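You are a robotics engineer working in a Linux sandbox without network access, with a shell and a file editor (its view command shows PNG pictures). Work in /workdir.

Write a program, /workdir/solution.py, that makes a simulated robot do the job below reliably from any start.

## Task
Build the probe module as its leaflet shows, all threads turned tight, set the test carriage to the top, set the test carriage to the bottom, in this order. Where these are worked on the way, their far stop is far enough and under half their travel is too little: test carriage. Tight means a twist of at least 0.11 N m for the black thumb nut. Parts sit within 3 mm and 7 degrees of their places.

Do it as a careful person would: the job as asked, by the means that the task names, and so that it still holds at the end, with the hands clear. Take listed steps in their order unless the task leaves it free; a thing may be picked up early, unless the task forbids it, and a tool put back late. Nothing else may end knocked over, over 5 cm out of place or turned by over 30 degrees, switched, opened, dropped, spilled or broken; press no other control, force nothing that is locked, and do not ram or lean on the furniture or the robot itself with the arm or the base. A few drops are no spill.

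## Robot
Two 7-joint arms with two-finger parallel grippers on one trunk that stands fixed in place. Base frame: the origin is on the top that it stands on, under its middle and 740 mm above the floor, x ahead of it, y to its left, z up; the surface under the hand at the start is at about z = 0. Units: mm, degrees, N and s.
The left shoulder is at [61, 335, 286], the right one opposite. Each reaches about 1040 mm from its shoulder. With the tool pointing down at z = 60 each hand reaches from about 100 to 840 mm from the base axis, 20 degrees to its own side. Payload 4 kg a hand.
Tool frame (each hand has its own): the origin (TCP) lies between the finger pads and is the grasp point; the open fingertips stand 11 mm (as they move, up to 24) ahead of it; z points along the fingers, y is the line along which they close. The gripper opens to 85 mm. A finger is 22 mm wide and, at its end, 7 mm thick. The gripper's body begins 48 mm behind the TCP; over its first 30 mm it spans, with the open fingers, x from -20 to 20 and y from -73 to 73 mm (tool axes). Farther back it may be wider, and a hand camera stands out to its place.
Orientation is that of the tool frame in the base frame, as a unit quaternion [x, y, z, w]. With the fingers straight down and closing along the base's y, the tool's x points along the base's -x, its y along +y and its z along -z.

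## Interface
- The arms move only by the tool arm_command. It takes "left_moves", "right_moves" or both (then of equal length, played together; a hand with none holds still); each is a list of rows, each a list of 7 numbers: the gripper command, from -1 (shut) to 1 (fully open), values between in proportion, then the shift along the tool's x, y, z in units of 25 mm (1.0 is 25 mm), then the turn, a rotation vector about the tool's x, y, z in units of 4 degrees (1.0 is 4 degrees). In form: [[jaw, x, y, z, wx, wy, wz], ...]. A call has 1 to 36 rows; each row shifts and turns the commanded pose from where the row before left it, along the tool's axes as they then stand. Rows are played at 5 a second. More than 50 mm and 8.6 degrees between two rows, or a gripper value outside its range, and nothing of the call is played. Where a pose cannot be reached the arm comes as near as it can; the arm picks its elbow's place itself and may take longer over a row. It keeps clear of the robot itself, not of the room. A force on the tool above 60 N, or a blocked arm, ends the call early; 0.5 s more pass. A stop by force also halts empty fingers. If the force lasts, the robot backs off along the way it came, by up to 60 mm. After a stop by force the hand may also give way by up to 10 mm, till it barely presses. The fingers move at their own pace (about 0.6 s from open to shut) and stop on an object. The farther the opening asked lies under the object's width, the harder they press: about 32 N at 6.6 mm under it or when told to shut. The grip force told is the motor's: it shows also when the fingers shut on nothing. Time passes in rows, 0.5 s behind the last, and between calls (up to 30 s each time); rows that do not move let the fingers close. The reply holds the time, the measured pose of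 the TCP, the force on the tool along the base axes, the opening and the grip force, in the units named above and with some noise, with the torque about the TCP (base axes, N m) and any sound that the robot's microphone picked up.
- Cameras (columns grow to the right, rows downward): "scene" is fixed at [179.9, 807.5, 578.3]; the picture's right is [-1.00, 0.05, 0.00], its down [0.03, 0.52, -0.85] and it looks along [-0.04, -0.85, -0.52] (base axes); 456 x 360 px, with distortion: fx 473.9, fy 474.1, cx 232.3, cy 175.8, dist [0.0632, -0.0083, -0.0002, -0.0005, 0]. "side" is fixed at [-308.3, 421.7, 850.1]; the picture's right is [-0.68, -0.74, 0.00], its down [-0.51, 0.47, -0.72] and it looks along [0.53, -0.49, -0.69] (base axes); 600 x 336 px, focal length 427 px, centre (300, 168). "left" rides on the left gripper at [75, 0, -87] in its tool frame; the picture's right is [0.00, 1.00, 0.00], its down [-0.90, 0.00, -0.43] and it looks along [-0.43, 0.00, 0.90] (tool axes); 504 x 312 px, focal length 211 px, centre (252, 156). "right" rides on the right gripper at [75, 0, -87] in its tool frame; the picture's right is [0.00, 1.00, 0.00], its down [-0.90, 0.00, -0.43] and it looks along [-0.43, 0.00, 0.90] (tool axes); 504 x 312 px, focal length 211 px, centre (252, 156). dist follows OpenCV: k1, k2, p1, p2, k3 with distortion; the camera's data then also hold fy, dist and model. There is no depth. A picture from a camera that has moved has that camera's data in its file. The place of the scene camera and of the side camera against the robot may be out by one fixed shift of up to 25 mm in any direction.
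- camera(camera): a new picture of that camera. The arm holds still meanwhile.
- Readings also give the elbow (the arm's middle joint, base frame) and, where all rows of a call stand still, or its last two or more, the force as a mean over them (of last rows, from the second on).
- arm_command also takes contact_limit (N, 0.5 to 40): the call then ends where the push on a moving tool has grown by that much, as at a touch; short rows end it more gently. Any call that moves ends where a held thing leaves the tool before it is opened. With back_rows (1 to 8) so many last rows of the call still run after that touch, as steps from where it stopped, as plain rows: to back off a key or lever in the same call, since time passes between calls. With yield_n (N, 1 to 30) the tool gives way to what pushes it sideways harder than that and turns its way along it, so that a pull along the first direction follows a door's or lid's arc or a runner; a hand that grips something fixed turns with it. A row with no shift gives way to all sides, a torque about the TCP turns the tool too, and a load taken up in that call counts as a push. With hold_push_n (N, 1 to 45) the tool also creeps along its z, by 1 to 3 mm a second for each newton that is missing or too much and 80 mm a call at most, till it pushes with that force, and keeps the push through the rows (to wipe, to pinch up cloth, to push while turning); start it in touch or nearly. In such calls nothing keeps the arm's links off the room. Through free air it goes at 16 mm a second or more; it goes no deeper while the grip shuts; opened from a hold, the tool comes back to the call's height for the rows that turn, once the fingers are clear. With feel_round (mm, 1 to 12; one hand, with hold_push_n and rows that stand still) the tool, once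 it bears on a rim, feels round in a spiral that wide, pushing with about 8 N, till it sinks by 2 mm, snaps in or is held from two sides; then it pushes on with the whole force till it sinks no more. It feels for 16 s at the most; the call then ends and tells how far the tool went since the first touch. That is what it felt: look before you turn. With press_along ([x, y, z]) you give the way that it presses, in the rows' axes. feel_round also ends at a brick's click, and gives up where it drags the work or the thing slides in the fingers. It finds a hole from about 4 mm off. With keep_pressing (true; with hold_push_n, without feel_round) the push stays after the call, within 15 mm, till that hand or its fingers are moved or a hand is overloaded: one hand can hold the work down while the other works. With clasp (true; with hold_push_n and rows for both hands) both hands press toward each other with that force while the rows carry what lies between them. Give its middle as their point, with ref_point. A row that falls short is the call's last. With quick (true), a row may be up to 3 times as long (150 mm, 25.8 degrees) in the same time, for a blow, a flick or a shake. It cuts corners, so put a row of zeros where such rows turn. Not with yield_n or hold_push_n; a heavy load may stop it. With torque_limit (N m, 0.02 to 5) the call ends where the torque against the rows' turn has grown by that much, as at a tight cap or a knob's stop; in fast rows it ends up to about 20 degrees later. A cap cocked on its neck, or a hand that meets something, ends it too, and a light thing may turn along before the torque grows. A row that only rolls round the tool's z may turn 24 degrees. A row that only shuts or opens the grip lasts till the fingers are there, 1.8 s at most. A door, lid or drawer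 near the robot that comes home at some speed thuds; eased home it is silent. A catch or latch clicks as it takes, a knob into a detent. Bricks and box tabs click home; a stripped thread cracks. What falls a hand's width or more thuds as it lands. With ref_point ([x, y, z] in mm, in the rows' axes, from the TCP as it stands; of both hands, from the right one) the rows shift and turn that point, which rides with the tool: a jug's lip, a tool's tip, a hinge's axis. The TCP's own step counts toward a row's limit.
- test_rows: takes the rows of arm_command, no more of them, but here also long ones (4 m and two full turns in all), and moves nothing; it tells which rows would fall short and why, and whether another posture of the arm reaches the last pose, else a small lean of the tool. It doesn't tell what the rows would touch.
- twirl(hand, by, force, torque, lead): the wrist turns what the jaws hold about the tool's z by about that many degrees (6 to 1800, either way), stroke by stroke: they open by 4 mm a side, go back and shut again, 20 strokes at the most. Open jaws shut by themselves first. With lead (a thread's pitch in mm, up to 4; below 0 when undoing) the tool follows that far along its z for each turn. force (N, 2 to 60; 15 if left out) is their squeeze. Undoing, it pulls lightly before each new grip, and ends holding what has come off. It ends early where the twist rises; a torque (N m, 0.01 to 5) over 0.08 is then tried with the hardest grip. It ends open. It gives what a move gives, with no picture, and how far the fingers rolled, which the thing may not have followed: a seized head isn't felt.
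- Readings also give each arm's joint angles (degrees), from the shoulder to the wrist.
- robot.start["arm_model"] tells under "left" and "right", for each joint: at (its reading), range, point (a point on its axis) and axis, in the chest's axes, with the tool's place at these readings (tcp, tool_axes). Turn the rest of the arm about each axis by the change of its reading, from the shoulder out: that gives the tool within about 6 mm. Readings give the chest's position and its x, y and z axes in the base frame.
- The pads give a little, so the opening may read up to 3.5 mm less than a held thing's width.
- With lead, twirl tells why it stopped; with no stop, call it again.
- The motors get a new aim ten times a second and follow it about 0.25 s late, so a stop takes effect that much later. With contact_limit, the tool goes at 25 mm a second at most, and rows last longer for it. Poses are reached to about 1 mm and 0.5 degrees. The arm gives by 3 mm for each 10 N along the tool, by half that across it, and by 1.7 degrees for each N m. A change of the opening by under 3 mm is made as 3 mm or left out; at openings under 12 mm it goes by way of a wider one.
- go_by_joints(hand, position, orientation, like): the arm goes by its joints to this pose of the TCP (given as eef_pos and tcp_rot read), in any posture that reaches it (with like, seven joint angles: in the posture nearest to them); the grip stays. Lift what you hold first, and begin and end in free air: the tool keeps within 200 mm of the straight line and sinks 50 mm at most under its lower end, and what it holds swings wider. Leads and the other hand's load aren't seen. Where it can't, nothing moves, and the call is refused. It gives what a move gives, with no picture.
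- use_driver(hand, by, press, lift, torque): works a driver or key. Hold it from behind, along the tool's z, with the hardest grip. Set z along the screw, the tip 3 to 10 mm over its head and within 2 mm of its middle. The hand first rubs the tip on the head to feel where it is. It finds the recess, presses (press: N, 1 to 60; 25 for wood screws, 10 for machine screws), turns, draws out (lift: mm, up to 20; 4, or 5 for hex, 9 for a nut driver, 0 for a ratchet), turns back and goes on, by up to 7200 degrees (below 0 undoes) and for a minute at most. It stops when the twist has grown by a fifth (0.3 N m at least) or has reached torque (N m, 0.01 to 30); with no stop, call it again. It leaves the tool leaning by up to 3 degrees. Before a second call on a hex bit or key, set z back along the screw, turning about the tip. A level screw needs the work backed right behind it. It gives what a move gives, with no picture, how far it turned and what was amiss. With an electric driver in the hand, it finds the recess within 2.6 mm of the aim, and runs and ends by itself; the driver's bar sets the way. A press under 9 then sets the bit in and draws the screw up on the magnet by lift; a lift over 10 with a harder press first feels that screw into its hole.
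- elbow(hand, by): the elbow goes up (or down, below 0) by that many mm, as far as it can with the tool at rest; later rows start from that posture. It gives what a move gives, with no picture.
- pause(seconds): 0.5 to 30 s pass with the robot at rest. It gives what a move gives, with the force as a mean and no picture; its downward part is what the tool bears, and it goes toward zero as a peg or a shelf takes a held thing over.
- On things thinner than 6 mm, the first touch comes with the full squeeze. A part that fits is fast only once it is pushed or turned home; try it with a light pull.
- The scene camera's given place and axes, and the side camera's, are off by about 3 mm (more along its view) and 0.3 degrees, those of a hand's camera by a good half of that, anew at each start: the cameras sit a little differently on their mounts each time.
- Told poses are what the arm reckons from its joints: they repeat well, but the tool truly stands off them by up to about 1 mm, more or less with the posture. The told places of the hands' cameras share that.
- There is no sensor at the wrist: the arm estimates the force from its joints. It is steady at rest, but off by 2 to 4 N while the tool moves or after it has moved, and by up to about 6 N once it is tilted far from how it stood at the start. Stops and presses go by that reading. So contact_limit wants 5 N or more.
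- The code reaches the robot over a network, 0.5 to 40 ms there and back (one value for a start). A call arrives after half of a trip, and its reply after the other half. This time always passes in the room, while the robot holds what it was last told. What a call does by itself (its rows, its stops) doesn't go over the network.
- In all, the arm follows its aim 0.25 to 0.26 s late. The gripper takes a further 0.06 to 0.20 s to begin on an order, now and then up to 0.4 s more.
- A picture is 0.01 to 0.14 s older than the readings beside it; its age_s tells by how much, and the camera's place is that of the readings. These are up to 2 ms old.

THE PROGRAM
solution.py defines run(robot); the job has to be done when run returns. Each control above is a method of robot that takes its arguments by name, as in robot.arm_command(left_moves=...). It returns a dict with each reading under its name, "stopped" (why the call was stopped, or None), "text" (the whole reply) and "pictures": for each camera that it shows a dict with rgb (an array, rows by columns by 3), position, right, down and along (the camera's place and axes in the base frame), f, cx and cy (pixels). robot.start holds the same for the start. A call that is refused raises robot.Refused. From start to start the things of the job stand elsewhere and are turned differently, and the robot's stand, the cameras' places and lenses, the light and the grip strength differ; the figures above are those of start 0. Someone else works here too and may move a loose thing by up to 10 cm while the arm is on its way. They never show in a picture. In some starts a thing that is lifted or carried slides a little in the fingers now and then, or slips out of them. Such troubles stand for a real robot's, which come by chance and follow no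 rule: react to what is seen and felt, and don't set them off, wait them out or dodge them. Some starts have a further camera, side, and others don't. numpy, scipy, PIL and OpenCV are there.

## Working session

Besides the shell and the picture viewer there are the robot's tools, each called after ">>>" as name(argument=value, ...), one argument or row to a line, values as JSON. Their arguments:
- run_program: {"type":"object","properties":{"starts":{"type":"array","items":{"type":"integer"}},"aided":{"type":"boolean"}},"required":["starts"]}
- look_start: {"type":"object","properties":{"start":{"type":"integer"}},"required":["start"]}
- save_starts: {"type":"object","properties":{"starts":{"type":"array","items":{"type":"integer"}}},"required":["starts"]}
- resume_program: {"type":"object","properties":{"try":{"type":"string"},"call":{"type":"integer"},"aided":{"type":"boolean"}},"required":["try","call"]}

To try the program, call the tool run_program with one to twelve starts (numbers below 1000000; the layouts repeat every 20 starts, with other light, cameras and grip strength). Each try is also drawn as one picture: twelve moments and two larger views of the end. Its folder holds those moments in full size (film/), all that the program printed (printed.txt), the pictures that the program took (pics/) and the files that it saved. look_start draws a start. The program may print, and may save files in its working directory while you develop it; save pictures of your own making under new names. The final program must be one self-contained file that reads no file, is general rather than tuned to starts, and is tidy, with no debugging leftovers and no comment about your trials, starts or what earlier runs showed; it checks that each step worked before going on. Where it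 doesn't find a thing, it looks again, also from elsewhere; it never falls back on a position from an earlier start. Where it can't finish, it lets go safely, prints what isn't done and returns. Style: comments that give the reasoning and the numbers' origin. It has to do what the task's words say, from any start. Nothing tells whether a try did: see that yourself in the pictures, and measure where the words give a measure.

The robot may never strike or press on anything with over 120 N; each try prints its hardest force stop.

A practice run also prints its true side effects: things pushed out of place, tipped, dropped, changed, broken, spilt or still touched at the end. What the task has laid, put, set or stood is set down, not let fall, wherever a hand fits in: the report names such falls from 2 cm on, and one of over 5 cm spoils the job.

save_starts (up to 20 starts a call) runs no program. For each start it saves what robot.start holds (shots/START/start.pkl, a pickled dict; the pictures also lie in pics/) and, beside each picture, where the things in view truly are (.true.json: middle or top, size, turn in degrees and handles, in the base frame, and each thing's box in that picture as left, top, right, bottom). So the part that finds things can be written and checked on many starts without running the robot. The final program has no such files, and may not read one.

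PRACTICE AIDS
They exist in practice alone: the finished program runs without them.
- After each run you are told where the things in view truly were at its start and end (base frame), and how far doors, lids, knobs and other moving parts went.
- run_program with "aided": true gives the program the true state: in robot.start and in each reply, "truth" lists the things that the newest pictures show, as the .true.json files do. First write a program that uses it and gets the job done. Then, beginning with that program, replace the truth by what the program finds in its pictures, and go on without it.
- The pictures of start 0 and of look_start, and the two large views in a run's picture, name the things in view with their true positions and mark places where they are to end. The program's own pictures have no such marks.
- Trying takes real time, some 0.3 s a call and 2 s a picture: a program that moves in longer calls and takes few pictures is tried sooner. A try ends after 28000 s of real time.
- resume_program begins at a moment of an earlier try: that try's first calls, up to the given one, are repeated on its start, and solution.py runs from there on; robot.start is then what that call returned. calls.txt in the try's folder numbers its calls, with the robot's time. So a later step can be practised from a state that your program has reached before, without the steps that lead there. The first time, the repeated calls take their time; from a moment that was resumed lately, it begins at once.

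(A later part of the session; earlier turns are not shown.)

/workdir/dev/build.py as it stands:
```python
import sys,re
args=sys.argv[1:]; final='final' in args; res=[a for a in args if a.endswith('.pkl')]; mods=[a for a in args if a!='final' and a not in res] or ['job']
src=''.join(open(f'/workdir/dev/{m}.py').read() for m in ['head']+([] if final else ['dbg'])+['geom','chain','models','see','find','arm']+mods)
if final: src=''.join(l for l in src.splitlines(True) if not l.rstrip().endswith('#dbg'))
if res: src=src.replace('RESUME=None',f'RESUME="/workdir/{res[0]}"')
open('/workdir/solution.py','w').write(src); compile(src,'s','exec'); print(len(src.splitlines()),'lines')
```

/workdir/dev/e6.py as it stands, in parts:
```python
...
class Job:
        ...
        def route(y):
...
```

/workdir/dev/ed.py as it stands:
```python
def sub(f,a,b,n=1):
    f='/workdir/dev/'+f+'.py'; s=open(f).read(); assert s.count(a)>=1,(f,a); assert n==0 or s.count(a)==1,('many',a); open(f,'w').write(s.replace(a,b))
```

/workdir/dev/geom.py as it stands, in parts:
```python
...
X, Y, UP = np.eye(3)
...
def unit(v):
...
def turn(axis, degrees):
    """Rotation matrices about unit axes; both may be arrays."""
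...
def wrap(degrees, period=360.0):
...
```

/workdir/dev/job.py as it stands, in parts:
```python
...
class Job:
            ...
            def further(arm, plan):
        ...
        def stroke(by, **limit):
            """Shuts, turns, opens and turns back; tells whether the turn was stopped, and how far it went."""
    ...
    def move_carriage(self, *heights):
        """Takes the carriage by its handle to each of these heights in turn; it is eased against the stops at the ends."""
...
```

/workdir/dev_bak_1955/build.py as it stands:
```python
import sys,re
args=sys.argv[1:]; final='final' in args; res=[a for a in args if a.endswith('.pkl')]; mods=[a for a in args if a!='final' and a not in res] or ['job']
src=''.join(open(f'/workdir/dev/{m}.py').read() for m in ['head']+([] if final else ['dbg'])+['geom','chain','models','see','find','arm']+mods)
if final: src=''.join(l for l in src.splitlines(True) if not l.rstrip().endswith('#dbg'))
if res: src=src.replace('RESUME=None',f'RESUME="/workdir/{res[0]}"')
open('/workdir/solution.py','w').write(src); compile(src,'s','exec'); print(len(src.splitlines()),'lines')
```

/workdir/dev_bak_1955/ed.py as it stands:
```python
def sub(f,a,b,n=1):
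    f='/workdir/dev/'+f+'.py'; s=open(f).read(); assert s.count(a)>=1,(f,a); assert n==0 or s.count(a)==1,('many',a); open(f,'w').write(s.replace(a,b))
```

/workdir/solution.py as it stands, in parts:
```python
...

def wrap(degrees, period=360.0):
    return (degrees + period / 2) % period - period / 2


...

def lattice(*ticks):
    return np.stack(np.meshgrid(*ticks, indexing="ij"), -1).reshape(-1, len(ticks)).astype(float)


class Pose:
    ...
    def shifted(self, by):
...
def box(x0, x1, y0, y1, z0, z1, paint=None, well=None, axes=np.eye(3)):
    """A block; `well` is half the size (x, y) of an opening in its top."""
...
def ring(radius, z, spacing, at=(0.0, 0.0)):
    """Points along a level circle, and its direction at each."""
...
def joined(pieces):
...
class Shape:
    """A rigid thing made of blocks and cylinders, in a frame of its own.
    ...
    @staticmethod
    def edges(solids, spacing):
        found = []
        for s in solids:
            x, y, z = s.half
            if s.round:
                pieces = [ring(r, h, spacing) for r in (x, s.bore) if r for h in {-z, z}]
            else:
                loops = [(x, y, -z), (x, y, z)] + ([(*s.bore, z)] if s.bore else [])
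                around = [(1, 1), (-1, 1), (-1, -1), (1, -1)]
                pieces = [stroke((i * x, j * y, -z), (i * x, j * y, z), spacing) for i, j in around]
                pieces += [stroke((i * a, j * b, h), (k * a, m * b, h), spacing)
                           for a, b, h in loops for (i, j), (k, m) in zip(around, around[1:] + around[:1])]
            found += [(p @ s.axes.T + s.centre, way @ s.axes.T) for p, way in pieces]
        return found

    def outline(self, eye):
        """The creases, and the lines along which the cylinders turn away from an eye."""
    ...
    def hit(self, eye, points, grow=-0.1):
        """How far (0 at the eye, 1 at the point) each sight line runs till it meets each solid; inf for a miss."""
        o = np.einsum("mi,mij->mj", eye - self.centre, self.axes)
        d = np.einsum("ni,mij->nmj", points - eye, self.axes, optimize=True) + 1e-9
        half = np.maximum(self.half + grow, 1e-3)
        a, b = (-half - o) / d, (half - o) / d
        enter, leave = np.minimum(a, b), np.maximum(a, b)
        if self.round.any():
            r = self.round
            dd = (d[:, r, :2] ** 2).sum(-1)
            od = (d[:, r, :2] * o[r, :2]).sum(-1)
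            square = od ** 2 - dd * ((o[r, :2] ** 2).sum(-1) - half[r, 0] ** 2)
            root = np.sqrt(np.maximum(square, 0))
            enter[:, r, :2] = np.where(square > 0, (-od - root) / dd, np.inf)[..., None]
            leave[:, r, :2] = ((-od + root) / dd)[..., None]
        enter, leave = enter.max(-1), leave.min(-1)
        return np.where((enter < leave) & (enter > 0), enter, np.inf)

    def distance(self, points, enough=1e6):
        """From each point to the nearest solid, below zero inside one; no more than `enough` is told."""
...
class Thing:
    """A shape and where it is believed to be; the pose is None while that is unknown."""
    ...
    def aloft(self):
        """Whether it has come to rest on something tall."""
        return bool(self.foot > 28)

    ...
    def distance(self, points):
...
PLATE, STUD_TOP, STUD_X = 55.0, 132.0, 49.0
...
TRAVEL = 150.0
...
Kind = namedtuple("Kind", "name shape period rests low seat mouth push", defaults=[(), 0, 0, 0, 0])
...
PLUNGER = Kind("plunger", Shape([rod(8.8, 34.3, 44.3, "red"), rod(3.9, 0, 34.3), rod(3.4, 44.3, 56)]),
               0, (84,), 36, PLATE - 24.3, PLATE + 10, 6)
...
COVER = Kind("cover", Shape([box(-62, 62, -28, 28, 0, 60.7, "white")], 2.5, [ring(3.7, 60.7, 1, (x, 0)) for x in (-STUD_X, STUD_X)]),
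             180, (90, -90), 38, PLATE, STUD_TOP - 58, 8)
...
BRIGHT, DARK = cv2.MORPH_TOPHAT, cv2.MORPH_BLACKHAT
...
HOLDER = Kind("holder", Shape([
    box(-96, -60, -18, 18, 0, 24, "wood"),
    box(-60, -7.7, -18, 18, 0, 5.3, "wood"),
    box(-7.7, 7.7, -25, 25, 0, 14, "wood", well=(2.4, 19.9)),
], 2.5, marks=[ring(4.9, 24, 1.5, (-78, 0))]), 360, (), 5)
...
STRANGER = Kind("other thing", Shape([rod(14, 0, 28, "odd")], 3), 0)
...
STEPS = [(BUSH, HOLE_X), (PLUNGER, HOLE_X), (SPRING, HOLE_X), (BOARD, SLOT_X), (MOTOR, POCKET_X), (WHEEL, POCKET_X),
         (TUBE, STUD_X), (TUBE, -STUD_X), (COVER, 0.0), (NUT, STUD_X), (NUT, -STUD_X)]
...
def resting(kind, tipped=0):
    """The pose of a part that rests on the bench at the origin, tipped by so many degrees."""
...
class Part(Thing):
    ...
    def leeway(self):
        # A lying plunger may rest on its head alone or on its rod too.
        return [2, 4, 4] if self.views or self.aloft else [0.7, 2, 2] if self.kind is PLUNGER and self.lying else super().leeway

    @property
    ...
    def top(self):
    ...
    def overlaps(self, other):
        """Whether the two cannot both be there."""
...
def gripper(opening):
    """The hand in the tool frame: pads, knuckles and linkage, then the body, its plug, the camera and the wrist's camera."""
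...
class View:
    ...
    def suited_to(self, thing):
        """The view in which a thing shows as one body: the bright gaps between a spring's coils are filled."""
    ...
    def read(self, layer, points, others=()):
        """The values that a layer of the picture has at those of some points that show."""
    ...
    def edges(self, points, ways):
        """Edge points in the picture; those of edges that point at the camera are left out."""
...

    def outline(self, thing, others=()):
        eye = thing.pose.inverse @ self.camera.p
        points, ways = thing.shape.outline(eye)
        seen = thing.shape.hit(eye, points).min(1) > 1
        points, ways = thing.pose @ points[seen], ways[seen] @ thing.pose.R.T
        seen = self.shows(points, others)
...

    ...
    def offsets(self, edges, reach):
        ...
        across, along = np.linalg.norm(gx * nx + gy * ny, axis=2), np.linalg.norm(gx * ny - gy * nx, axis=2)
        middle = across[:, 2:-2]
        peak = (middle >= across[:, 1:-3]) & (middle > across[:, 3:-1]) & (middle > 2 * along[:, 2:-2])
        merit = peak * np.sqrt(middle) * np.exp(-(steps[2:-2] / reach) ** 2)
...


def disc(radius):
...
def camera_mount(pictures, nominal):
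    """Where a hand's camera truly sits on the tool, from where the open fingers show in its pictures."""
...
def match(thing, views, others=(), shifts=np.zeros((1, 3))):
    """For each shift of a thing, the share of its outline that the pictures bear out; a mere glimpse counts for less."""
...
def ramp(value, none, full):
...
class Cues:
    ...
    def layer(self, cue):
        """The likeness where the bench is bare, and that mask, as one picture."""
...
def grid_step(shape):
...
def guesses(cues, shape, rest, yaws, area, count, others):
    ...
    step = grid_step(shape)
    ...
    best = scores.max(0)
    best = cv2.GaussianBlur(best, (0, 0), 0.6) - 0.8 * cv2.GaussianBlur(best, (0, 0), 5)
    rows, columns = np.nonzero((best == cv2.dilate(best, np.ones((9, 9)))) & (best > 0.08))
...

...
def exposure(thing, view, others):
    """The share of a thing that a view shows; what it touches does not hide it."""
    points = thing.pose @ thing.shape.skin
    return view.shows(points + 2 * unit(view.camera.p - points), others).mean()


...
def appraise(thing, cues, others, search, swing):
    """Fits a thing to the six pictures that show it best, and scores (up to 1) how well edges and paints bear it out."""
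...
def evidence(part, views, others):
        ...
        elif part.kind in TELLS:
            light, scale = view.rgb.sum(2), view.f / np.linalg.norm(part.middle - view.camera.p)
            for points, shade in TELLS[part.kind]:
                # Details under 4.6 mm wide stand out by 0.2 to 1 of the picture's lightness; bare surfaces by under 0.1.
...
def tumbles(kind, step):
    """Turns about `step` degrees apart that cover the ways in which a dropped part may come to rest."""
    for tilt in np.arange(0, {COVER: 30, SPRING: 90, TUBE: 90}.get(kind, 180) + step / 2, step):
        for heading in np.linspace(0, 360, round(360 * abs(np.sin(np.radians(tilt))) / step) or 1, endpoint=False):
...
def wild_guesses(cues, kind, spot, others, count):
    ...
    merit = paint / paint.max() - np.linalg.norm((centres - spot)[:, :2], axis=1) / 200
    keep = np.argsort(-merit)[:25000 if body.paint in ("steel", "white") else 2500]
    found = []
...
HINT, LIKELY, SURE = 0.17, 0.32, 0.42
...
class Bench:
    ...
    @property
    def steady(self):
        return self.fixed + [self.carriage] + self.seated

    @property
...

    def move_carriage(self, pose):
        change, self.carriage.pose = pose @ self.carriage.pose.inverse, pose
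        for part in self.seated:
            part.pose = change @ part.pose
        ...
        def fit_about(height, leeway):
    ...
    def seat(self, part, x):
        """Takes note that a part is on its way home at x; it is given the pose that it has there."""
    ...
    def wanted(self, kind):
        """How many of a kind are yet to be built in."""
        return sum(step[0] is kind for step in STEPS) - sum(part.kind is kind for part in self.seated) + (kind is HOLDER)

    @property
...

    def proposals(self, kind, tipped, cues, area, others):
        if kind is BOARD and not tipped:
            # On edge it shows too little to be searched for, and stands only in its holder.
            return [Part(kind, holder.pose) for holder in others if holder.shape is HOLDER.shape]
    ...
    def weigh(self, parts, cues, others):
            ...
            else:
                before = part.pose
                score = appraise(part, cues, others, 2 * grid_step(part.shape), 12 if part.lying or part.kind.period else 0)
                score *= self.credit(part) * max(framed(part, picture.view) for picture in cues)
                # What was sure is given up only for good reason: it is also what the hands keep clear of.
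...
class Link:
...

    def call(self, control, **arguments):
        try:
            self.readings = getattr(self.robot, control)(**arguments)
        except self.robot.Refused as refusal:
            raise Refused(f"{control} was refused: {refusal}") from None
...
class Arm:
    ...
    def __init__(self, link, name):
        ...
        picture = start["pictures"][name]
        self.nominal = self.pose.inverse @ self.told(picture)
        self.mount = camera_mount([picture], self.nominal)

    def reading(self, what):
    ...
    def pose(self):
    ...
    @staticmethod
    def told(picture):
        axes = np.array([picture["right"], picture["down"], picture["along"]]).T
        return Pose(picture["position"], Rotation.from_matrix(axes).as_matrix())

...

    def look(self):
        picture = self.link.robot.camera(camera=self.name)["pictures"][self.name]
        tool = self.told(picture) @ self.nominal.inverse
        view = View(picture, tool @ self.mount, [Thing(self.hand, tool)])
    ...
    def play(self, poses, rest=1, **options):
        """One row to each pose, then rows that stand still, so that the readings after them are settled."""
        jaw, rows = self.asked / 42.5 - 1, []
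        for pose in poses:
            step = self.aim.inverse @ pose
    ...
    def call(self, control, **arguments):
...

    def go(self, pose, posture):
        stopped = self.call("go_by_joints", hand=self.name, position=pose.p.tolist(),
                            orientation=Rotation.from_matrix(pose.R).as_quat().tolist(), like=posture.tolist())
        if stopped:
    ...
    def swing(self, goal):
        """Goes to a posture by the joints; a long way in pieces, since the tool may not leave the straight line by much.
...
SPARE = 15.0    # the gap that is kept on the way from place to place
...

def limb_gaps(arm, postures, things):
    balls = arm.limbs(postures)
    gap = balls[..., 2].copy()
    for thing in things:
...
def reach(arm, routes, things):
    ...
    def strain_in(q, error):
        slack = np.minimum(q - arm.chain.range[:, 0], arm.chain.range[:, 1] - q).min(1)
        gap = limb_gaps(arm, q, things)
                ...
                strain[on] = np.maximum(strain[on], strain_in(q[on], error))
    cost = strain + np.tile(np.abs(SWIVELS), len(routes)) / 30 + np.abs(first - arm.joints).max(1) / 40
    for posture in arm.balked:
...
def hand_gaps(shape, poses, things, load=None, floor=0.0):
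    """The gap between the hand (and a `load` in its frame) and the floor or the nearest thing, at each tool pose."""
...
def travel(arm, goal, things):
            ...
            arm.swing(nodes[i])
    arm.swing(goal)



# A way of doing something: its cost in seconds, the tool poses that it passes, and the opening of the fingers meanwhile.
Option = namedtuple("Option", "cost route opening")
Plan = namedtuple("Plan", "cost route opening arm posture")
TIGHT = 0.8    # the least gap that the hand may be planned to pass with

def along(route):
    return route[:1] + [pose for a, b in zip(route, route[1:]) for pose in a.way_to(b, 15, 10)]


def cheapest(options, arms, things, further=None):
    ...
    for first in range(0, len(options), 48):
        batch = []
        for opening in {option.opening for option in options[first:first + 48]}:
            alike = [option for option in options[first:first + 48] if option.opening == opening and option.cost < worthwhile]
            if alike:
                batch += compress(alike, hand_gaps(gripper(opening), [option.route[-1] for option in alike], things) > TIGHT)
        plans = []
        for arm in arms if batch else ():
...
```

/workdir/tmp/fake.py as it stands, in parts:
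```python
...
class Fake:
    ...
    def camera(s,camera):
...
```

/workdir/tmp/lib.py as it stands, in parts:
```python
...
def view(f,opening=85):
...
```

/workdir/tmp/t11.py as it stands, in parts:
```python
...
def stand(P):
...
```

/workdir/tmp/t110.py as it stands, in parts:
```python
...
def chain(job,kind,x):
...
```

```bash
cd /workdir && cat > dev/chain.py <<'EOF'


# ----------------------------------------------------------------------------- kinematics

class Chain:
    """One arm's seven joints, from the model that the robot tells at the start. All methods take many postures at once."""

    def __init__(self, model, chest):
        self.at = np.array(model["at"], float)
        self.range = np.array(model["range"], float)
        self.points = np.array(model["point"], float) + chest
        self.axes = unit(model["axis"])
        self.tcp = np.array(model["tcp"], float) + chest
        self.tool = Rotation.from_matrix(np.array(model["tool_axes"], float).T).as_matrix()
        self.shoulder = self.points[1]
        # The lengths from shoulder to elbow, from elbow to wrist, and from wrist to TCP.
        self.upper = np.linalg.norm(self.points[3] - self.points[1])
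        self.fore = np.linalg.norm(self.points[5] - self.points[3])
        self.hand = np.linalg.norm(self.tcp - self.points[5])
        self.sense = -np.sign(self.axes[0, 2])    # which way the joints that roll a limb count

    def forward(self, q):
        """The TCP, the tool's axes, and a point on each joint's axis with its direction."""
        q = np.atleast_2d(q)
        R = np.broadcast_to(np.eye(3), (len(q), 3, 3))
        t = np.zeros((len(q), 3))
        points, axes = [], []
        for j in range(7):
            points.append(R @ self.points[j] + t)
            axes.append(R @ self.axes[j])
            R = R @ turn(self.axes[j], q[:, j] - self.at[j])
            t = points[-1] - R @ self.points[j]
        return R @ self.tcp + t, R @ self.tool, np.stack(points, 1), np.stack(axes, 1)

    def settle(self, q, p, R, rounds=4):
        """Moves the joints as little as will bring the tool to a pose; also tells by how many mm it still misses.

        This is damped least squares, with a turn of the tool counted as the way it makes at a radius of 300 mm.
        """
        q = np.array(np.atleast_2d(q), float)
        for i in range(rounds + 1):
            tcp, tool, points, axes = self.forward(q)
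            error = np.hstack([p - tcp, 300 * Rotation.from_matrix(R @ tool.transpose(0, 2, 1)).as_rotvec()])
            if i < rounds:
                J = np.concatenate([np.cross(axes, tcp[:, None] - points), 300 * axes], 2)
                step = J @ np.linalg.solve(J.transpose(0, 2, 1) @ J + 25 * np.eye(6), error[..., None])
                q += np.clip(np.degrees(step[..., 0]), -15, 15)
        return q, np.linalg.norm(error, axis=1)

    def postures(self, p, R, swivel):
        """The posture for a tool pose, with the elbow swivelled about the line from shoulder to wrist, and its miss.

        It is worked out as if the axes met in shoulder, elbow and wrist, and then settled on the true model.
        """
        z = R[:, :, 2]
        wrist = p - self.hand * z - self.shoulder
        span = np.linalg.norm(wrist, axis=1, keepdims=True)
        line = wrist / span
        ahead = np.clip((span ** 2 + self.upper ** 2 - self.fore ** 2) / (2 * span), -self.upper, self.upper - 1)
        up, s = unit(UP - line * line[:, 2:]), np.radians(swivel)[:, None]
        elbow = line * ahead + np.sqrt(self.upper ** 2 - ahead ** 2) * (np.cos(s) * up + np.sin(s) * np.cross(line, up))
        upper, fore = unit(elbow), unit(wrist - elbow)
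        # Joints 2, 4 and 6 are hinges, each square to the two limbs that it joins; the others roll a limb.
        a2, a4, a6 = unit(np.cross(UP, upper)), unit(np.cross(upper, fore)), unit(np.cross(fore, z))

        def between(a, b, about):
            return np.degrees(np.arctan2((np.cross(a, b) * about).sum(-1), (a * b).sum(-1)))

        k = self.sense
        q = np.stack([between(Y, a2, -k * UP), between(UP, upper, a2), between(a2, a4, k * upper),
                      between(upper, fore, a4), between(a4, a6, k * fore), between(fore, z, a6),
                      wrap(between(a6, R[:, :, 1], k * z) + 180)], 1)
        # The shoulder has a second way to the same elbow, which spares the upper arm a roll of about half a turn.
        other = np.abs(q[:, 2]) > 100
        q[other, :3] = wrap(q[other, :3] * [1, -1, 1] + [180, 0, 180])
        return self.settle(q, p, R)
EOF
for m in geom chain models see find arm job; do awk -v m=$m 'length>120 && !/#dbg$/ {print m":"FNR":"$0}' dev/$m.py; done
```

```text
geom:199:        x, y, z = np.abs(local.reshape(3, len(self.solids), -1) - np.einsum("mi,mij->jm", self.centre, self.axes)[..., None])
chain:6:    """One arm's seven joints, from the model that the robot tells at the start. All methods take many postures at once."""
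models:47:#   rests: the other ways it can lie on the bench, as degrees by which it is tipped about its y axis (below 0: its x axis)
models:62:MOTOR = Kind("motor", Shape([box(-13.4, 13.4, -13.4, 13.4, 5.5, 24, "black"), box(-13.6, 13.6, -13.6, 13.6, 24, 30, "steel"),
models:70:COVER = Kind("cover", Shape([box(-62, 62, -28, 28, 0, 60.7, "white")], 2.5, [ring(3.7, 60.7, 1, (x, 0)) for x in (-STUD_X, STUD_X)]),
models:79:TELLS = {MOTOR: [(lattice([0], [0], np.arange(33, 42, 2)), BRIGHT), (lattice([-10.3, 10.3], [-10.3, 10.3], [30]), DARK)],
models:125:        return [2, 4, 4] if self.views or self.aloft else [0.7, 2, 2] if self.kind is PLUNGER and self.lying else super().leeway
models:156:    """The hand in the tool frame: pads, knuckles and linkage, then the body, its plug, the camera and the wrist's camera."""
see:6:    lines = [((11, 44, 7.6), (11, 49, 7.6)), ((-9, 42.85, 11.15), (7, 42.85, 11.2)), ((-11, 42.85, -24), (-11, 42.85, 8)),
see:9:    return joined([stroke(np.multiply(a, [1, side, 1]), np.multiply(b, [1, side, 1]), 1.2) for a, b in lines for side in (1, -1)])
see:112:        return (np.dstack([np.cos(twice), np.sin(twice)]) * np.linalg.norm(self.grain, axis=2, keepdims=True)).astype(np.float32)
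see:115:        """For each shift of a thing, how well (-1 to 1) each of its edge points lies on an edge of its own direction."""
see:186:    """For each shift of a thing, the share of its outline that the pictures bear out; a mere glimpse counts for less."""
see:199:    """1 if a thing's outline is borne out in every direction, down to 0 if not: two parallel lines do not make a tube."""
see:222:        scores = match(Thing(thing.shape, pose), views, others, shifts) - 1e-4 * (np.linalg.norm(shifts, axis=1) + abs(yaw))
find:37:            return ramp(np.abs(wrap(self.hue[where] - hue)), 1.5 * leeway, leeway / 2) * ramp(saturation, 0.6 * least, 1.3 * least)
find:47:        return cv2.blur(np.linalg.norm(self.view.grain, axis=2) ** 3 * cv2.erode(self.bare, np.ones((5, 5))) ** 4, (7, 7))
find:64:            total += cv2.warpPerspective(picture.layer(cue), homography, size, flags=cv2.WARP_INVERSE_MAP | cv2.INTER_LINEAR)
find:99:    peaks = [poses[scores[:, j, i].argmax()].shifted([step * i, step * j, 0]) for j, i in zip(rows[order], columns[order])]
find:117:    found = [value for picture in cues for value in picture.view.read(picture.crisp, thing.pose @ thing.shape.skin, others)]
find:139:    """Fits a thing to the six pictures that show it best, and scores (up to 1) how well edges and paints bear it out."""
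find:155:    """How much some views speak for a part's lying this way round. What would be hidden counts neither for it nor against."""
find:169:                # Details under 4.6 mm wide stand out by 0.2 to 1 of the picture's lightness; bare surfaces by under 0.1.
find:170:                detail = cv2.dilate(cv2.morphologyEx(light, shade, disc(2.3 * scale)), disc(1.2 * scale)) / np.median(light)
find:202:        yield from (turn(UP, heading) @ resting(kind, tipped).R for heading, tipped in lattice(np.arange(0, 180, step), kind.rests))
find:244:    """Whether a part may be another at the wrong depth, as a nut passes for a tube, or a lying spring for a standing one."""
find:286:            found = [(score, thing) for score, thing in found if all(other.distance(thing.middle) > 20 for other in others if other.shape is shape)]
find:314:        """The carriage runs so lightly that it may be lifted unawares. Takes its height from views that clearly show another."""
find:325:        score, height = max(fit_about(height, np.arange(-4, 5, 2)) for height in np.arange(4, TRAVEL, 10)) if held < 0.4 else (0, 0)
find:337:        return next((part for part in self.seated if part.kind is kind and abs((self.stand.inverse @ part.pose.p)[0] - x) < 10), None)
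find:348:        return sum(step[0] is kind for step in STEPS) - sum(part.kind is kind for part in self.seated) + (kind is HOLDER)
find:356:                needed = part.kind is STRANGER or sum(other.kind is part.kind for other in chosen) < self.wanted(part.kind)
find:379:        # The large things go first, since they hide the small ones; what is left unexplained after that is somebody else's.
find:403:        """Reads views from several sides for a part that has fallen onto a spot. It may even have dropped into its seat."""
find:409:        level = [part.pose for part in self.sightings if part.kind is kind and part not in others and part.score > LIKELY]
find:419:            if part.foot > -3 and gap < 4 and not any(part.overlaps(other) for other in known if other.shape.radius < 40):
find:453:        still_there = match(part, [views[-1].suited_to(part)], others)[0] >= score * exposure(part, views[-1], others) / 2
find:482:                score = appraise(part, cues, others, 2 * grid_step(part.shape), 12 if part.lying or part.kind.period else 0)
arm:177:        """Goes to a posture by the joints; a long way in pieces, since the tool may not leave the straight line by much.
arm:195:        return np.concatenate([a[:, None] + t[:, None] * (b - a)[:, None] for a, b, t in zip(corners, corners[1:], shares)], 1)
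arm:210:LOOSE_TOP = 52.0    # loose things are up to 61 mm high and may have been moved anywhere; with SPARE, the hand passes over them all
arm:225:    """For each route (a list of tool poses), the posture to begin it in, and a cost in seconds; inf where there is none.
arm:244:                q[on], error = arm.chain.settle(q[on], p[on, leg - 1] + share * (p[on, leg] - p[on, leg - 1]), R[on, leg])
arm:278:    """Takes the arm to a posture: directly, or else by the shortest clear way through postures scattered above the line."""
arm:310:# A way of doing something: its cost in seconds, the tool poses that it passes, and the opening of the fingers meanwhile.
arm:321:    """The cheapest option that one of the arms can follow with its hand clear, or None; `further` tells further costs."""
arm:327:            alike = [option for option in options[first:first + 48] if option.opening == opening and option.cost < worthwhile]
arm:329:                batch += compress(alike, hand_gaps(gripper(opening), [option.route[-1] for option in alike], things) > TIGHT)
arm:333:            plans += [(option, Plan(option.cost + cost + 3 * (not arm.busy), option.route, option.opening, arm, posture))
arm:341:                cost = plan.cost + np.interp(gap.min(), [0, 3, 7], [12, 3, 0]) + (further(plan.arm, plan) if further else 0)
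job:16:    # The turns about the part's axis that leave it the same; for a round one, from that at which the fingers close level.
job:40:                        yield tool, lean / 5 + 10 * slope + abs(aside) / 2 + max(0, 7 - held) + abs(low - lows[0]) / 4 + 8 * by_ends
job:46:    It is hollow, so it is pinched where a pad on its open side has a wall to bear on: at the face that will be uppermost.
job:116:        """Gets a hand clear: up or back along its fingers, and once it is above the studs, to wherever there is room."""
job:166:        return sum(np.linalg.norm(tool.p - other.p) < 45 and np.trace(tool.R.T @ other.R) > 2.87 for other in self.tries)
job:173:        unknown = [box(100, 900, -600, 700, 0, 290), box(-400, 900, -600, self.arms[1].chain.shoulder[1] - 110, 0, 1200),
job:192:        """A view of a spot and the ground about it, or None; from elsewhere each time, and well apart from `earlier` views."""
job:203:            options.append(Option(25 * hidden + pitch / 20 + distance / 50 + alike / 3 + 6 * self.tried(tool), [tool], 60))
job:243:        """A likely sighting of a kind. Hints are followed up by turns with a search under the plate and from the hand outward."""
job:247:            spots = sorted(lattice(np.arange(110, 600, 200), np.arange(-330, 400, 170), [0]), key=lambda spot: np.linalg.norm(spot - hand))
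job:254:                hints = [part.middle for part in hints if sum(np.linalg.norm(part.middle - spot) < 25 for spot in followed) < 2]
job:276:            yield Option(abs(wrap(home.yaw - self.bench.stand.yaw, 180)) / 30, [beside, above, home], round(width(kind)) + 7)
job:284:            homes = [holder.pose.turned(yaw) @ grip.inverse for holder in things if holder.shape is HOLDER.shape for yaw in (0, 180)]
job:322:                shown = max(in_sight(tool @ arm.mount.p, part.pose @ part.shape.skin, things).mean() for tool in plan.route[:2])
job:324:                if shut < 0 or shown < 0.6 and not part.aloft or (gap := way_out(part, plan.route[-1], things)[1]) < least_gap:
job:330:                return 6 * (1 - shown) + 2 * max(3 - shut, 0) + 3 * max(3 - gap, 0) + known[key].cost / 2 if known[key] else np.inf
job:341:        # A hand can right a part by a quarter turn at most. One that is upside down, or lies the wrong way, is laid down first.
job:350:            if plan := attempt(tipped, ways, lambda arm, grip: self.plan_aside(arm, kind, grip, tipped, things, part.middle, 8)):
job:355:        """Takes a part of this kind so that it can be brought home; gives that arm, or None if it is found to be there."""
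job:476:        seen = refine(Thing(part.shape, view.tool @ grip), [view], others, [2, 0.2, 0.01, 0.01, 0.01, 0.01], view.tool.R, 2.4)
job:528:        room = np.max([clearance(gripper(50), [tool.shifted(shift + z * UP) for shift in shifts for z in (0, 40, 80)], things)
job:556:        """Stands the load on a free spot of the bench, which is looked at first; if need be far off, or on another side."""
job:567:            plans = (self.plan_aside(arm, kind, arm.grip, rest, self.bench.things(), arm.part.middle, count, partial(dead_end, rest))
job:579:                self.bench.sightings.append(Part(kind, rest.shifted(-Thing(kind.shape, rest).foot * UP), SURE, traced=True))
job:598:        bench.move_carriage(refine(bench.carriage, views, bench.things(bench.carriage), [*spread, 0.01, 0.01, 0.2], search=search))
job:629:        return excess() < min(mouth - 3, 8) and np.linalg.norm((arm.pose.p - home.p)[:2]) < (2.5 if kind is BOARD else 6)
job:677:        """Looks at a part on the plate from the side: by how many mm does it stand too high? None if it is not there."""
job:680:        for side, yaw, pitch in lattice([-120, -105, -90, -75, -60, 60, 75, 90, 105, 120], np.arange(0, 360, 30), [0, 25]):
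job:697:        carriage = refine(bench.carriage, [view], bench.things(bench.carriage), [1.1, 1.1, 0.3, 0.01, 0.01, 0.1], search=1.6)
job:703:        scores = view.agreement(edges, shifts) @ weights / max(weights.sum(), 15) if len(weights) else np.zeros(len(shifts))
job:713:        """Makes sure that a part that has been put in sits in its place; one that stands proud is pressed down first."""
job:783:        # The last stroke goes on till the pads slip on the nut: that takes 0.14 N m with a grip of 22 N, 0.25 with 39 N.
job:812:        """Slides the holder back as far as there is room, if it has been moved by much: within 50 mm it counts as in place."""
job:838:        """Takes the carriage by its handle to each of these heights in turn; it is eased against the stops at the ends."""
job:870:                bench.move_carriage(bench.carriage.pose.shifted((np.clip(arm.pose.p[2] - below, 0, TRAVEL) - bench.raised) * UP))
```

```bash
cd /workdir && cat > /tmp/e.py <<'EOF'
from ed import sub
sub('geom', """        x, y, z = np.abs(local.reshape(3, len(self.solids), -1) - np.einsum("mi,mij->jm", self.centre, self.axes)[..., None])
""", """        centres = np.einsum("mi,mij->jm", self.centre, self.axes)
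        x, y, z = np.abs(local.reshape(3, len(self.solids), -1) - centres[..., None])
        # A cylinder is a block whose x is the distance from its axis, and which has no bounds in y.
""")
sub('geom', '''def wrap(degrees, period=360.0):
''', '''def wrap(degrees, period=360.0):
    """The same angle, brought within half a period of zero."""
''')
sub('geom', '''def lattice(*ticks):
''', '''def lattice(*ticks):
    """Every combination of the ticks, one to a row."""
''')
sub('geom', '''    def edges(solids, spacing):
''', '''    def edges(solids, spacing):
        """Points and directions along the sharp edges of some solids."""
''')
sub('geom', '''        if self.round.any():
            r = self.round
''', '''        if self.round.any():
            # For a cylinder, the two slabs in x and y give way to the roots of a quadratic.
            r = self.round
''')
sub('geom', '''        """Whether it has come to rest on something tall."""
''', '''        """Whether it has come to rest on something higher than the holder's 24 mm: on the plate or the module."""
''')
sub('chain', "One arm's seven joints, from the model that the robot tells at the start. All methods take many postures at once.", "One arm's seven joints, from the model that the robot tells. All methods take many postures at once.")

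sub('models', "#   rests: the other ways it can lie on the bench, as degrees by which it is tipped about its y axis (below 0: its x axis)", "#   rests: the other ways it can lie on the bench, as degrees that it is tipped about its y axis (below 0: its x axis)")
sub('models', """MOTOR = Kind("motor", Shape([box(-13.4, 13.4, -13.4, 13.4, 5.5, 24, "black"), box(-13.6, 13.6, -13.6, 13.6, 24, 30, "steel"),
""", """MOTOR = Kind("motor", Shape([box(-13.4, 13.4, -13.4, 13.4, 5.5, 24, "black"),
                             box(-13.6, 13.6, -13.6, 13.6, 24, 30, "steel"),
""")
sub('models', """60.7, "white")], 2.5, [ring(3.7, 60.7, 1, (x, 0)) for x in (-STUD_X, STUD_X)]),""", """60.7, "white")], 2.5,
                            marks=[ring(3.7, 60.7, 1, (x, 0)) for x in (-STUD_X, STUD_X)]),""")
sub('models', """BRIGHT), (lattice([-10.3, 10.3], [-10.3, 10.3], [30]), DARK)],""", """BRIGHT),
                 (lattice([-10.3, 10.3], [-10.3, 10.3], [30]), DARK)],""")
sub('models', """        # A lying plunger may rest on its head alone or on its rod too.
        return [2, 4, 4] if self.views or self.aloft else [0.7, 2, 2] if self.kind is PLUNGER and self.lying else super().leeway
""", """        if self.views or self.aloft:
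            return [2, 4, 4]
        # A lying plunger may rest on its head alone or on its rod too.
        return [0.7, 2, 2] if self.kind is PLUNGER and self.lying else super().leeway
""")
sub('models', "The hand in the tool frame: pads, knuckles and linkage, then the body, its plug, the camera and the wrist's camera.", "The hand in the tool frame: pads, knuckles and linkage, then the body, its plug, and the two cameras on it.")

sub('see', """    lines = [((11, 44, 7.6), (11, 49, 7.6)), ((-9, 42.85, 11.15), (7, 42.85, 11.2)), ((-11, 42.85, -24), (-11, 42.85, 8)),
             ((11, 44.2, -24), (11, 44.15, 7)), ((11, 49.4, -24), (11, 49.4, 0)), ((11, 45, -26.45), (11, 49, -26.45)),
             ((12, 8.5, -49.6), (12, 14.5, -49.6)), ((12, 1.5, -51.25), (12, 6.5, -49.9))]
    return joined([stroke(np.multiply(a, [1, side, 1]), np.multiply(b, [1, side, 1]), 1.2) for a, b in lines for side in (1, -1)])
""", """    lines = np.array([((11, 44, 7.6), (11, 49, 7.6)), ((-9, 42.85, 11.15), (7, 42.85, 11.2)),
                      ((-11, 42.85, -24), (-11, 42.85, 8)), ((11, 44.2, -24), (11, 44.15, 7)),
                      ((11, 49.4, -24), (11, 49.4, 0)), ((11, 45, -26.45), (11, 49, -26.45)),
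                      ((12, 8.5, -49.6), (12, 14.5, -49.6)), ((12, 1.5, -51.25), (12, 6.5, -49.9))])
    return joined([stroke(*line * [1, side, 1], 1.2) for line in lines for side in (1, -1)])
""")
sub('see', """        return (np.dstack([np.cos(twice), np.sin(twice)]) * np.linalg.norm(self.grain, axis=2, keepdims=True)).astype(np.float32)
""", """        strength = np.linalg.norm(self.grain, axis=2, keepdims=True)
        return (np.dstack([np.cos(twice), np.sin(twice)]) * strength).astype(np.float32)
""")
sub('see', "For each shift of a thing, how well (-1 to 1) each of its edge points lies on an edge of its own direction.", "For each shift of a thing, how well (-1 to 1) each edge point lies on an edge of its own direction.")
sub('see', "For each shift of a thing, the share of its outline that the pictures bear out; a mere glimpse counts for less.", "For each shift of a thing, the share of its outline that the pictures bear out; a glimpse counts for less.")
sub('see', "1 if a thing's outline is borne out in every direction, down to 0 if not: two parallel lines do not make a tube.", "1 if a thing's outline is borne out in every direction, down to 0 if not: two lines do not make a tube.")
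sub('see', """        scores = match(Thing(thing.shape, pose), views, others, shifts) - 1e-4 * (np.linalg.norm(shifts, axis=1) + abs(yaw))
""", """        scores = match(Thing(thing.shape, pose), views, others, shifts)
        scores -= 1e-4 * (np.linalg.norm(shifts, axis=1) + abs(yaw))    # a tie goes to the smallest change
""")
sub('see', """        middle = across[:, 2:-2]
""", """        # An edge is a peak of the gradient across it; a parabola through three samples places it between them.
        middle = across[:, 2:-2]
""")
sub('see', '''    def outline(self, thing, others=()):
''', '''    def outline(self, thing, others=()):
        """The edges of a thing that should show in the picture."""
''')

sub('find', """            return ramp(np.abs(wrap(self.hue[where] - hue)), 1.5 * leeway, leeway / 2) * ramp(saturation, 0.6 * least, 1.3 * least)
""", """            off = np.abs(wrap(self.hue[where] - hue))
            return ramp(off, 1.5 * leeway, leeway / 2) * ramp(saturation, 0.6 * least, 1.3 * least)
""")
sub('find', """        return cv2.blur(np.linalg.norm(self.view.grain, axis=2) ** 3 * cv2.erode(self.bare, np.ones((5, 5))) ** 4, (7, 7))
""", """        inner = cv2.erode(self.bare, np.ones((5, 5))) ** 4
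        return cv2.blur(np.linalg.norm(self.view.grain, axis=2) ** 3 * inner, (7, 7))
""")
sub('find', """            total += cv2.warpPerspective(picture.layer(cue), homography, size, flags=cv2.WARP_INVERSE_MAP | cv2.INTER_LINEAR)
""", """            total += cv2.warpPerspective(picture.layer(cue), homography, size,
                                         flags=cv2.WARP_INVERSE_MAP | cv2.INTER_LINEAR)
    # Cells that are hidden in most pictures count for less.
""")
sub('find', """    peaks = [poses[scores[:, j, i].argmax()].shifted([step * i, step * j, 0]) for j, i in zip(rows[order], columns[order])]
""", """    peaks = [poses[scores[:, j, i].argmax()].shifted([step * i, step * j, 0])
             for j, i in zip(rows[order], columns[order])]
""")
sub('find', """    best = cv2.GaussianBlur(best, (0, 0), 0.6)""", """    # A thing stands out from its surroundings; a patch of light or a line of tape does not.
    best = cv2.GaussianBlur(best, (0, 0), 0.6)""")
sub('find', """    found = [value for picture in cues for value in picture.view.read(picture.crisp, thing.pose @ thing.shape.skin, others)]
    return np.mean(found or 0.0)
""", """    points = thing.pose @ thing.shape.skin
    return np.mean([value for picture in cues for value in picture.view.read(picture.crisp, points, others)] or 0.0)
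""")
sub('find', "Fits a thing to the six pictures that show it best, and scores (up to 1) how well edges and paints bear it out.", "Fits a thing to the six pictures that show it best; scores (up to 1) how well edges and paints bear it out.")
sub('find', "How much some views speak for a part's lying this way round. What would be hidden counts neither for it nor against.", "How much some views speak for a part's lying this way round. What would be hidden does not count.")
sub('find', """                # Details under 4.6 mm wide stand out by 0.2 to 1 of the picture's lightness; bare surfaces by under 0.1.
                detail = cv2.dilate(cv2.morphologyEx(light, shade, disc(2.3 * scale)), disc(1.2 * scale)) / np.median(light)
                points = part.pose @ points
""", """                # The details are under 4.6 mm wide and stand out by 0.2 to 1 of the usual lightness; grain by under 0.1.
                detail = cv2.dilate(cv2.morphologyEx(light, shade, disc(2.3 * scale)), disc(1.2 * scale))
                points = part.pose @ points
""")
sub('find', "The details are under 4.6 mm wide and stand out by 0.2 to 1 of the usual lightness; grain by under 0.1.", "They are under 4.6 mm wide and stand out by 0.2 to 1 of the usual lightness; grain by under 0.1.")
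sub('find', """            light, scale = view.rgb.sum(2), view.f / np.linalg.norm(part.middle - view.camera.p)
""", """            light = view.rgb.sum(2) / np.median(view.rgb.sum(2))
            scale = view.f / np.linalg.norm(part.middle - view.camera.p)
""")
sub('find', """        yield from (turn(UP, heading) @ resting(kind, tipped).R for heading, tipped in lattice(np.arange(0, 180, step), kind.rests))
""", """        for heading, tipped in lattice(np.arange(0, 180, step), kind.rests):
            yield turn(UP, heading) @ resting(kind, tipped).R
""")
sub('find', """    for tilt in np.arange(0, {COVER: 30""", """    # The cover hangs askew on the studs or lies flat; the spring and the tubes are the same end for end.
    for tilt in np.arange(0, {COVER: 30""")
sub('find', """    keep = np.argsort(-merit)[:25000""", """    # A colour narrows the places down ten times better than a grey does.
    keep = np.argsort(-merit)[:25000""")
sub('find', "Whether a part may be another at the wrong depth, as a nut passes for a tube, or a lying spring for a standing one.", "Whether a part may be another at the wrong depth, as a nut passes for a tube's top.")
sub('find', """            found = [(score, thing) for score, thing in found if all(other.distance(thing.middle) > 20 for other in others if other.shape is shape)]
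""", """            found = [(score, thing) for score, thing in found
                     if all(other.distance(thing.middle) > 20 for other in others if other.shape is shape)]
""")
sub('find', '''        """The carriage runs so lightly that it may be lifted unawares. Takes its height from views that clearly show another."""
''', '''        """Takes the carriage's height from views that clearly show a new one, and tells whether they did.

        It runs so lightly that it may be lifted unawares.
        """
''')
sub('find', """        score, height = max(fit_about(height, np.arange(-4, 5, 2)) for height in np.arange(4, TRAVEL, 10)) if held < 0.4 else (0, 0)
""", """        heights = np.arange(4, TRAVEL, 10) if held < 0.4 else ()
        score, height = max((fit_about(height, np.arange(-4, 5, 2)) for height in heights), default=(0, 0))
""")
sub('find', """        return next((part for part in self.seated if part.kind is kind and abs((self.stand.inverse @ part.pose.p)[0] - x) < 10), None)
""", """        return next((part for part in self.seated
                     if part.kind is kind and abs((self.stand.inverse @ part.pose.p)[0] - x) < 10), None)
""")
sub('find', """        \"\"\"How many of a kind are yet to be built in.\"\"\"
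        return sum(step[0] is kind for step in STEPS) - sum(part.kind is kind for part in self.seated) + (kind is HOLDER)
""", """        \"\"\"How many of a kind should still be standing about.\"\"\"
        if kind is HOLDER:
            return 1
        return sum(step[0] is kind for step in STEPS) - sum(part.kind is kind for part in self.seated)
""")
sub('find', """                needed = part.kind is STRANGER or sum(other.kind is part.kind for other in chosen) < self.wanted(part.kind)
""", """                alike = sum(other.kind is part.kind for other in chosen)
                needed = part.kind is STRANGER or alike < self.wanted(part.kind)
""")
sub('find', "        # The large things go first, since they hide the small ones; what is left unexplained after that is somebody else's.", "        # The large things go first, since they hide the small ones; what is left unexplained is somebody else's.")
sub('find', "Reads views from several sides for a part that has fallen onto a spot. It may even have dropped into its seat.", "Reads views from several sides for a part that has fallen onto a spot, or even into its seat.")
sub('find', """        level = [part.pose for part in self.sightings if part.kind is kind and part not in others and part.score > LIKELY]
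""", """        level = [part.pose for part in self.sightings
                 if part.kind is kind and part not in others and part.score > LIKELY]
""")
sub('find', """            if part.foot > -3 and gap < 4 and not any(part.overlaps(other) for other in known if other.shape.radius < 40):
""", """            old = any(part.overlaps(other) for other in known if other.shape.radius < 40)
            if part.foot > -3 and gap < 4 and not old:
""")
sub('find', """        still_there = match(part, [views[-1].suited_to(part)], others)[0] >= score * exposure(part, views[-1], others) / 2
""", """        last = views[-1].suited_to(part)
        still_there = match(part, [last], others)[0] >= score * exposure(part, last, others) / 2
""")
sub('find', """                before = part.pose
                score = appraise(part, cues, others, 2 * grid_step(part.shape), 12 if part.lying or part.kind.period else 0)
""", """                before, swing = part.pose, 12 if part.lying or part.kind.period else 0
                score = appraise(part, cues, others, 2 * grid_step(part.shape), swing)
""")
sub('find', '''    def proposals(self, kind, tipped, cues, area, others):
''', '''    def proposals(self, kind, tipped, cues, area, others):
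        """Parts of a kind that may rest within an area, tipped like this. More views make more worth weighing."""
''')
sub('find', '''    def steady(self):
''', '''    def steady(self):
        """The things that nobody else moves."""
''')
sub('find', '''    def move_carriage(self, pose):
''', '''    def move_carriage(self, pose):
        """Takes note of a new pose of the carriage, with all that is built on it."""
''')

sub('arm', "Goes to a posture by the joints; a long way in pieces, since the tool may not leave the straight line by much.", "Goes to a posture by the joints; a long way in pieces, since the tool has to keep near the straight line.")
sub('arm', """        return np.concatenate([a[:, None] + t[:, None] * (b - a)[:, None] for a, b, t in zip(corners, corners[1:], shares)], 1)
""", """        return np.concatenate([a[:, None] + t[:, None] * (b - a)[:, None]
                               for a, b, t in zip(corners, corners[1:], shares)], 1)
""")
sub('arm', "LOOSE_TOP = 52.0    # loose things are up to 61 mm high and may have been moved anywhere; with SPARE, the hand passes over them all", "LOOSE_TOP = 52.0    # loose things are up to 61 mm high and may have been moved; with SPARE, a hand passes over them all")
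sub('arm', "For each route (a list of tool poses), the posture to begin it in, and a cost in seconds; inf where there is none.", "For each route (a list of tool poses), the posture to begin it in and a cost in seconds; inf if there is none.")
sub('arm', """                q[on], error = arm.chain.settle(q[on], p[on, leg - 1] + share * (p[on, leg] - p[on, leg - 1]), R[on, leg])
""", """                goal = p[on, leg - 1] + share * (p[on, leg] - p[on, leg - 1])
                q[on], error = arm.chain.settle(q[on], goal, R[on, leg])
""")
sub('arm', "Takes the arm to a posture: directly, or else by the shortest clear way through postures scattered above the line.", "Takes the arm to a posture: directly, or by the shortest clear way through postures scattered above the line.")
sub('arm', """    arm.swing(goal)



# A way of doing something: its cost in seconds, the tool poses that it passes, and the opening of the fingers meanwhile.
""", """    arm.swing(goal)


# A way of doing something: its cost, the tool poses that it passes, and the opening of the fingers meanwhile.
# Costs are in seconds: what is risky, such as a tight gap or a flat hand, is charged the time worth spending to avoid it.
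""")
sub('arm', "# Costs are in seconds: what is risky, such as a tight gap or a flat hand, is charged the time worth spending to avoid it.", "# Costs are in seconds; a risk, such as a tight gap or a flat hand, is charged the time worth spending to avoid it.")
sub('arm', "The cheapest option that one of the arms can follow with its hand clear, or None; `further` tells further costs.", "The cheapest option that one of the arms can follow with its hand clear, or None; `further` adds to the cost.")
sub('arm', """        batch = []
        for opening in {option.opening for option in options[first:first + 48]}:
            alike = [option for option in options[first:first + 48] if option.opening == opening and option.cost < worthwhile]
            if alike:
                batch += compress(alike, hand_gaps(gripper(opening), [option.route[-1] for option in alike], things) > TIGHT)
""", """        # The quick tests come first: room for the hand at the end, then the arm's reach, then room on the way.
        batch, due = [], [option for option in options[first:first + 48] if option.cost < worthwhile]
        for opening in {option.opening for option in due}:
            alike = [option for option in due if option.opening == opening]
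            gap = hand_gaps(gripper(opening), [option.route[-1] for option in alike], things)
            batch += compress(alike, gap > TIGHT)
""")
sub('arm', """            plans += [(option, Plan(option.cost + cost + 3 * (not arm.busy), option.route, option.opening, arm, posture))
""", """            costs += 3 * (not arm.busy)    # the other arm has to be parked first
            plans += [(option, Plan(option.cost + cost, option.route, option.opening, arm, posture))
""")
sub('arm', """                cost = plan.cost + np.interp(gap.min(), [0, 3, 7], [12, 3, 0]) + (further(plan.arm, plan) if further else 0)
""", """                cost = plan.cost + np.interp(gap.min(), [0, 3, 7], [12, 3, 0])
                cost += further(plan.arm, plan) if further else 0
""")
sub('arm', '''def limb_gaps(arm, postures, things):
''', '''def limb_gaps(arm, postures, things):
    """The gap between the arm, short of its hand, and the bench or the nearest large thing, in each posture."""
''')
sub('arm', """        slack = np.minimum(q - arm.chain.range[:, 0]""", """        # Near a joint's stop, or with the elbow almost straight, the arm no longer follows its rows well.
        slack = np.minimum(q - arm.chain.range[:, 0]""")
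sub('arm', """    cost = strain + np.tile(""", """    # Joints swing at about 40 degrees a second.
    cost = strain + np.tile(""")
sub('arm', '''def along(route):
''', '''def along(route):
    """Poses along a route, close enough together that no finger's width slips between them."""
''')
sub('arm', '''    def call(self, control, **arguments):
        before = self.pose
''', '''    def call(self, control, **arguments):
        """Runs a control and tells why it was stopped, if it was; notices when the load is lost."""
        before = self.pose
''')
sub('arm', '''    def look(self):
''', '''    def look(self):
        """A new view from the hand's camera."""
''')
sub('arm', '''    def go(self, pose, posture):
''', '''    def go(self, pose, posture):
        """Goes by the joints to a pose, in the posture nearest to this one."""
''')
sub('arm', '''    def told(picture):
''', '''    def told(picture):
        """The pose that a picture's camera is said to have."""
''')
sub('arm', """        self.nominal = self.pose.inverse @ self.told(picture)
        self.mount = camera_mount([picture], self.nominal)
""", """        self.nominal = self.pose.inverse @ self.told(picture)    # where the camera is said to sit on the tool
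        self.mount = camera_mount([picture], self.nominal)    # and where it does
""")
sub('arm', """        jaw, rows = self.asked / 42.5 - 1, []
""", """        # The rows' units: -1 to 1 for 0 to 85 mm of opening, 25 mm, and 4 degrees. A call takes 36 rows.
        jaw, rows = self.asked / 42.5 - 1, []
""")
EOF
cd dev && PYTHONPATH=. python /tmp/e.py && cd .. && python dev/build.py final && awk 'length>120' solution.py | wc -l; grep -n "def see_load" -A14 dev/job.py | cut -c1-120
```

```text
2525 lines
35
532:    def see_load(self, arm, v=None, t=None):
533-        """A view past the load."""
534-        view = v or arm.look()
535-        if v: view.tool = t  #dbg
536-        load = Thing(arm.part.shape, view.tool @ arm.grip)
537-        out = []  #dbg
538-        for sp in ([3,.3,.01,.01,.01,.01],[3,.3,3,.01,4,.01]):  #dbg
539-            p = refine(load,[view],[],sp,view.tool.R); d = view.tool.inverse @ p  #dbg
540-            out += [(d.p-arm.grip.p).round(1),Rotation.from_matrix(d.R@arm.grip.R.T).as_rotvec(degrees=True)[1].roun
541-        note('  in hand',match(load,[view])[0].round(2),*out,'w',arm.opening,'true',[((np.array(t[0])-load.middle)@v
542-        keep('hand',dict(call=DBG.calls,kind=arm.part.kind.name,grip=(arm.grip.p,arm.grip.R),tool=(view.tool.p,view.
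543-        view.own.append(load)
544-        return view
545-
546-    # ---- putting a part down
```

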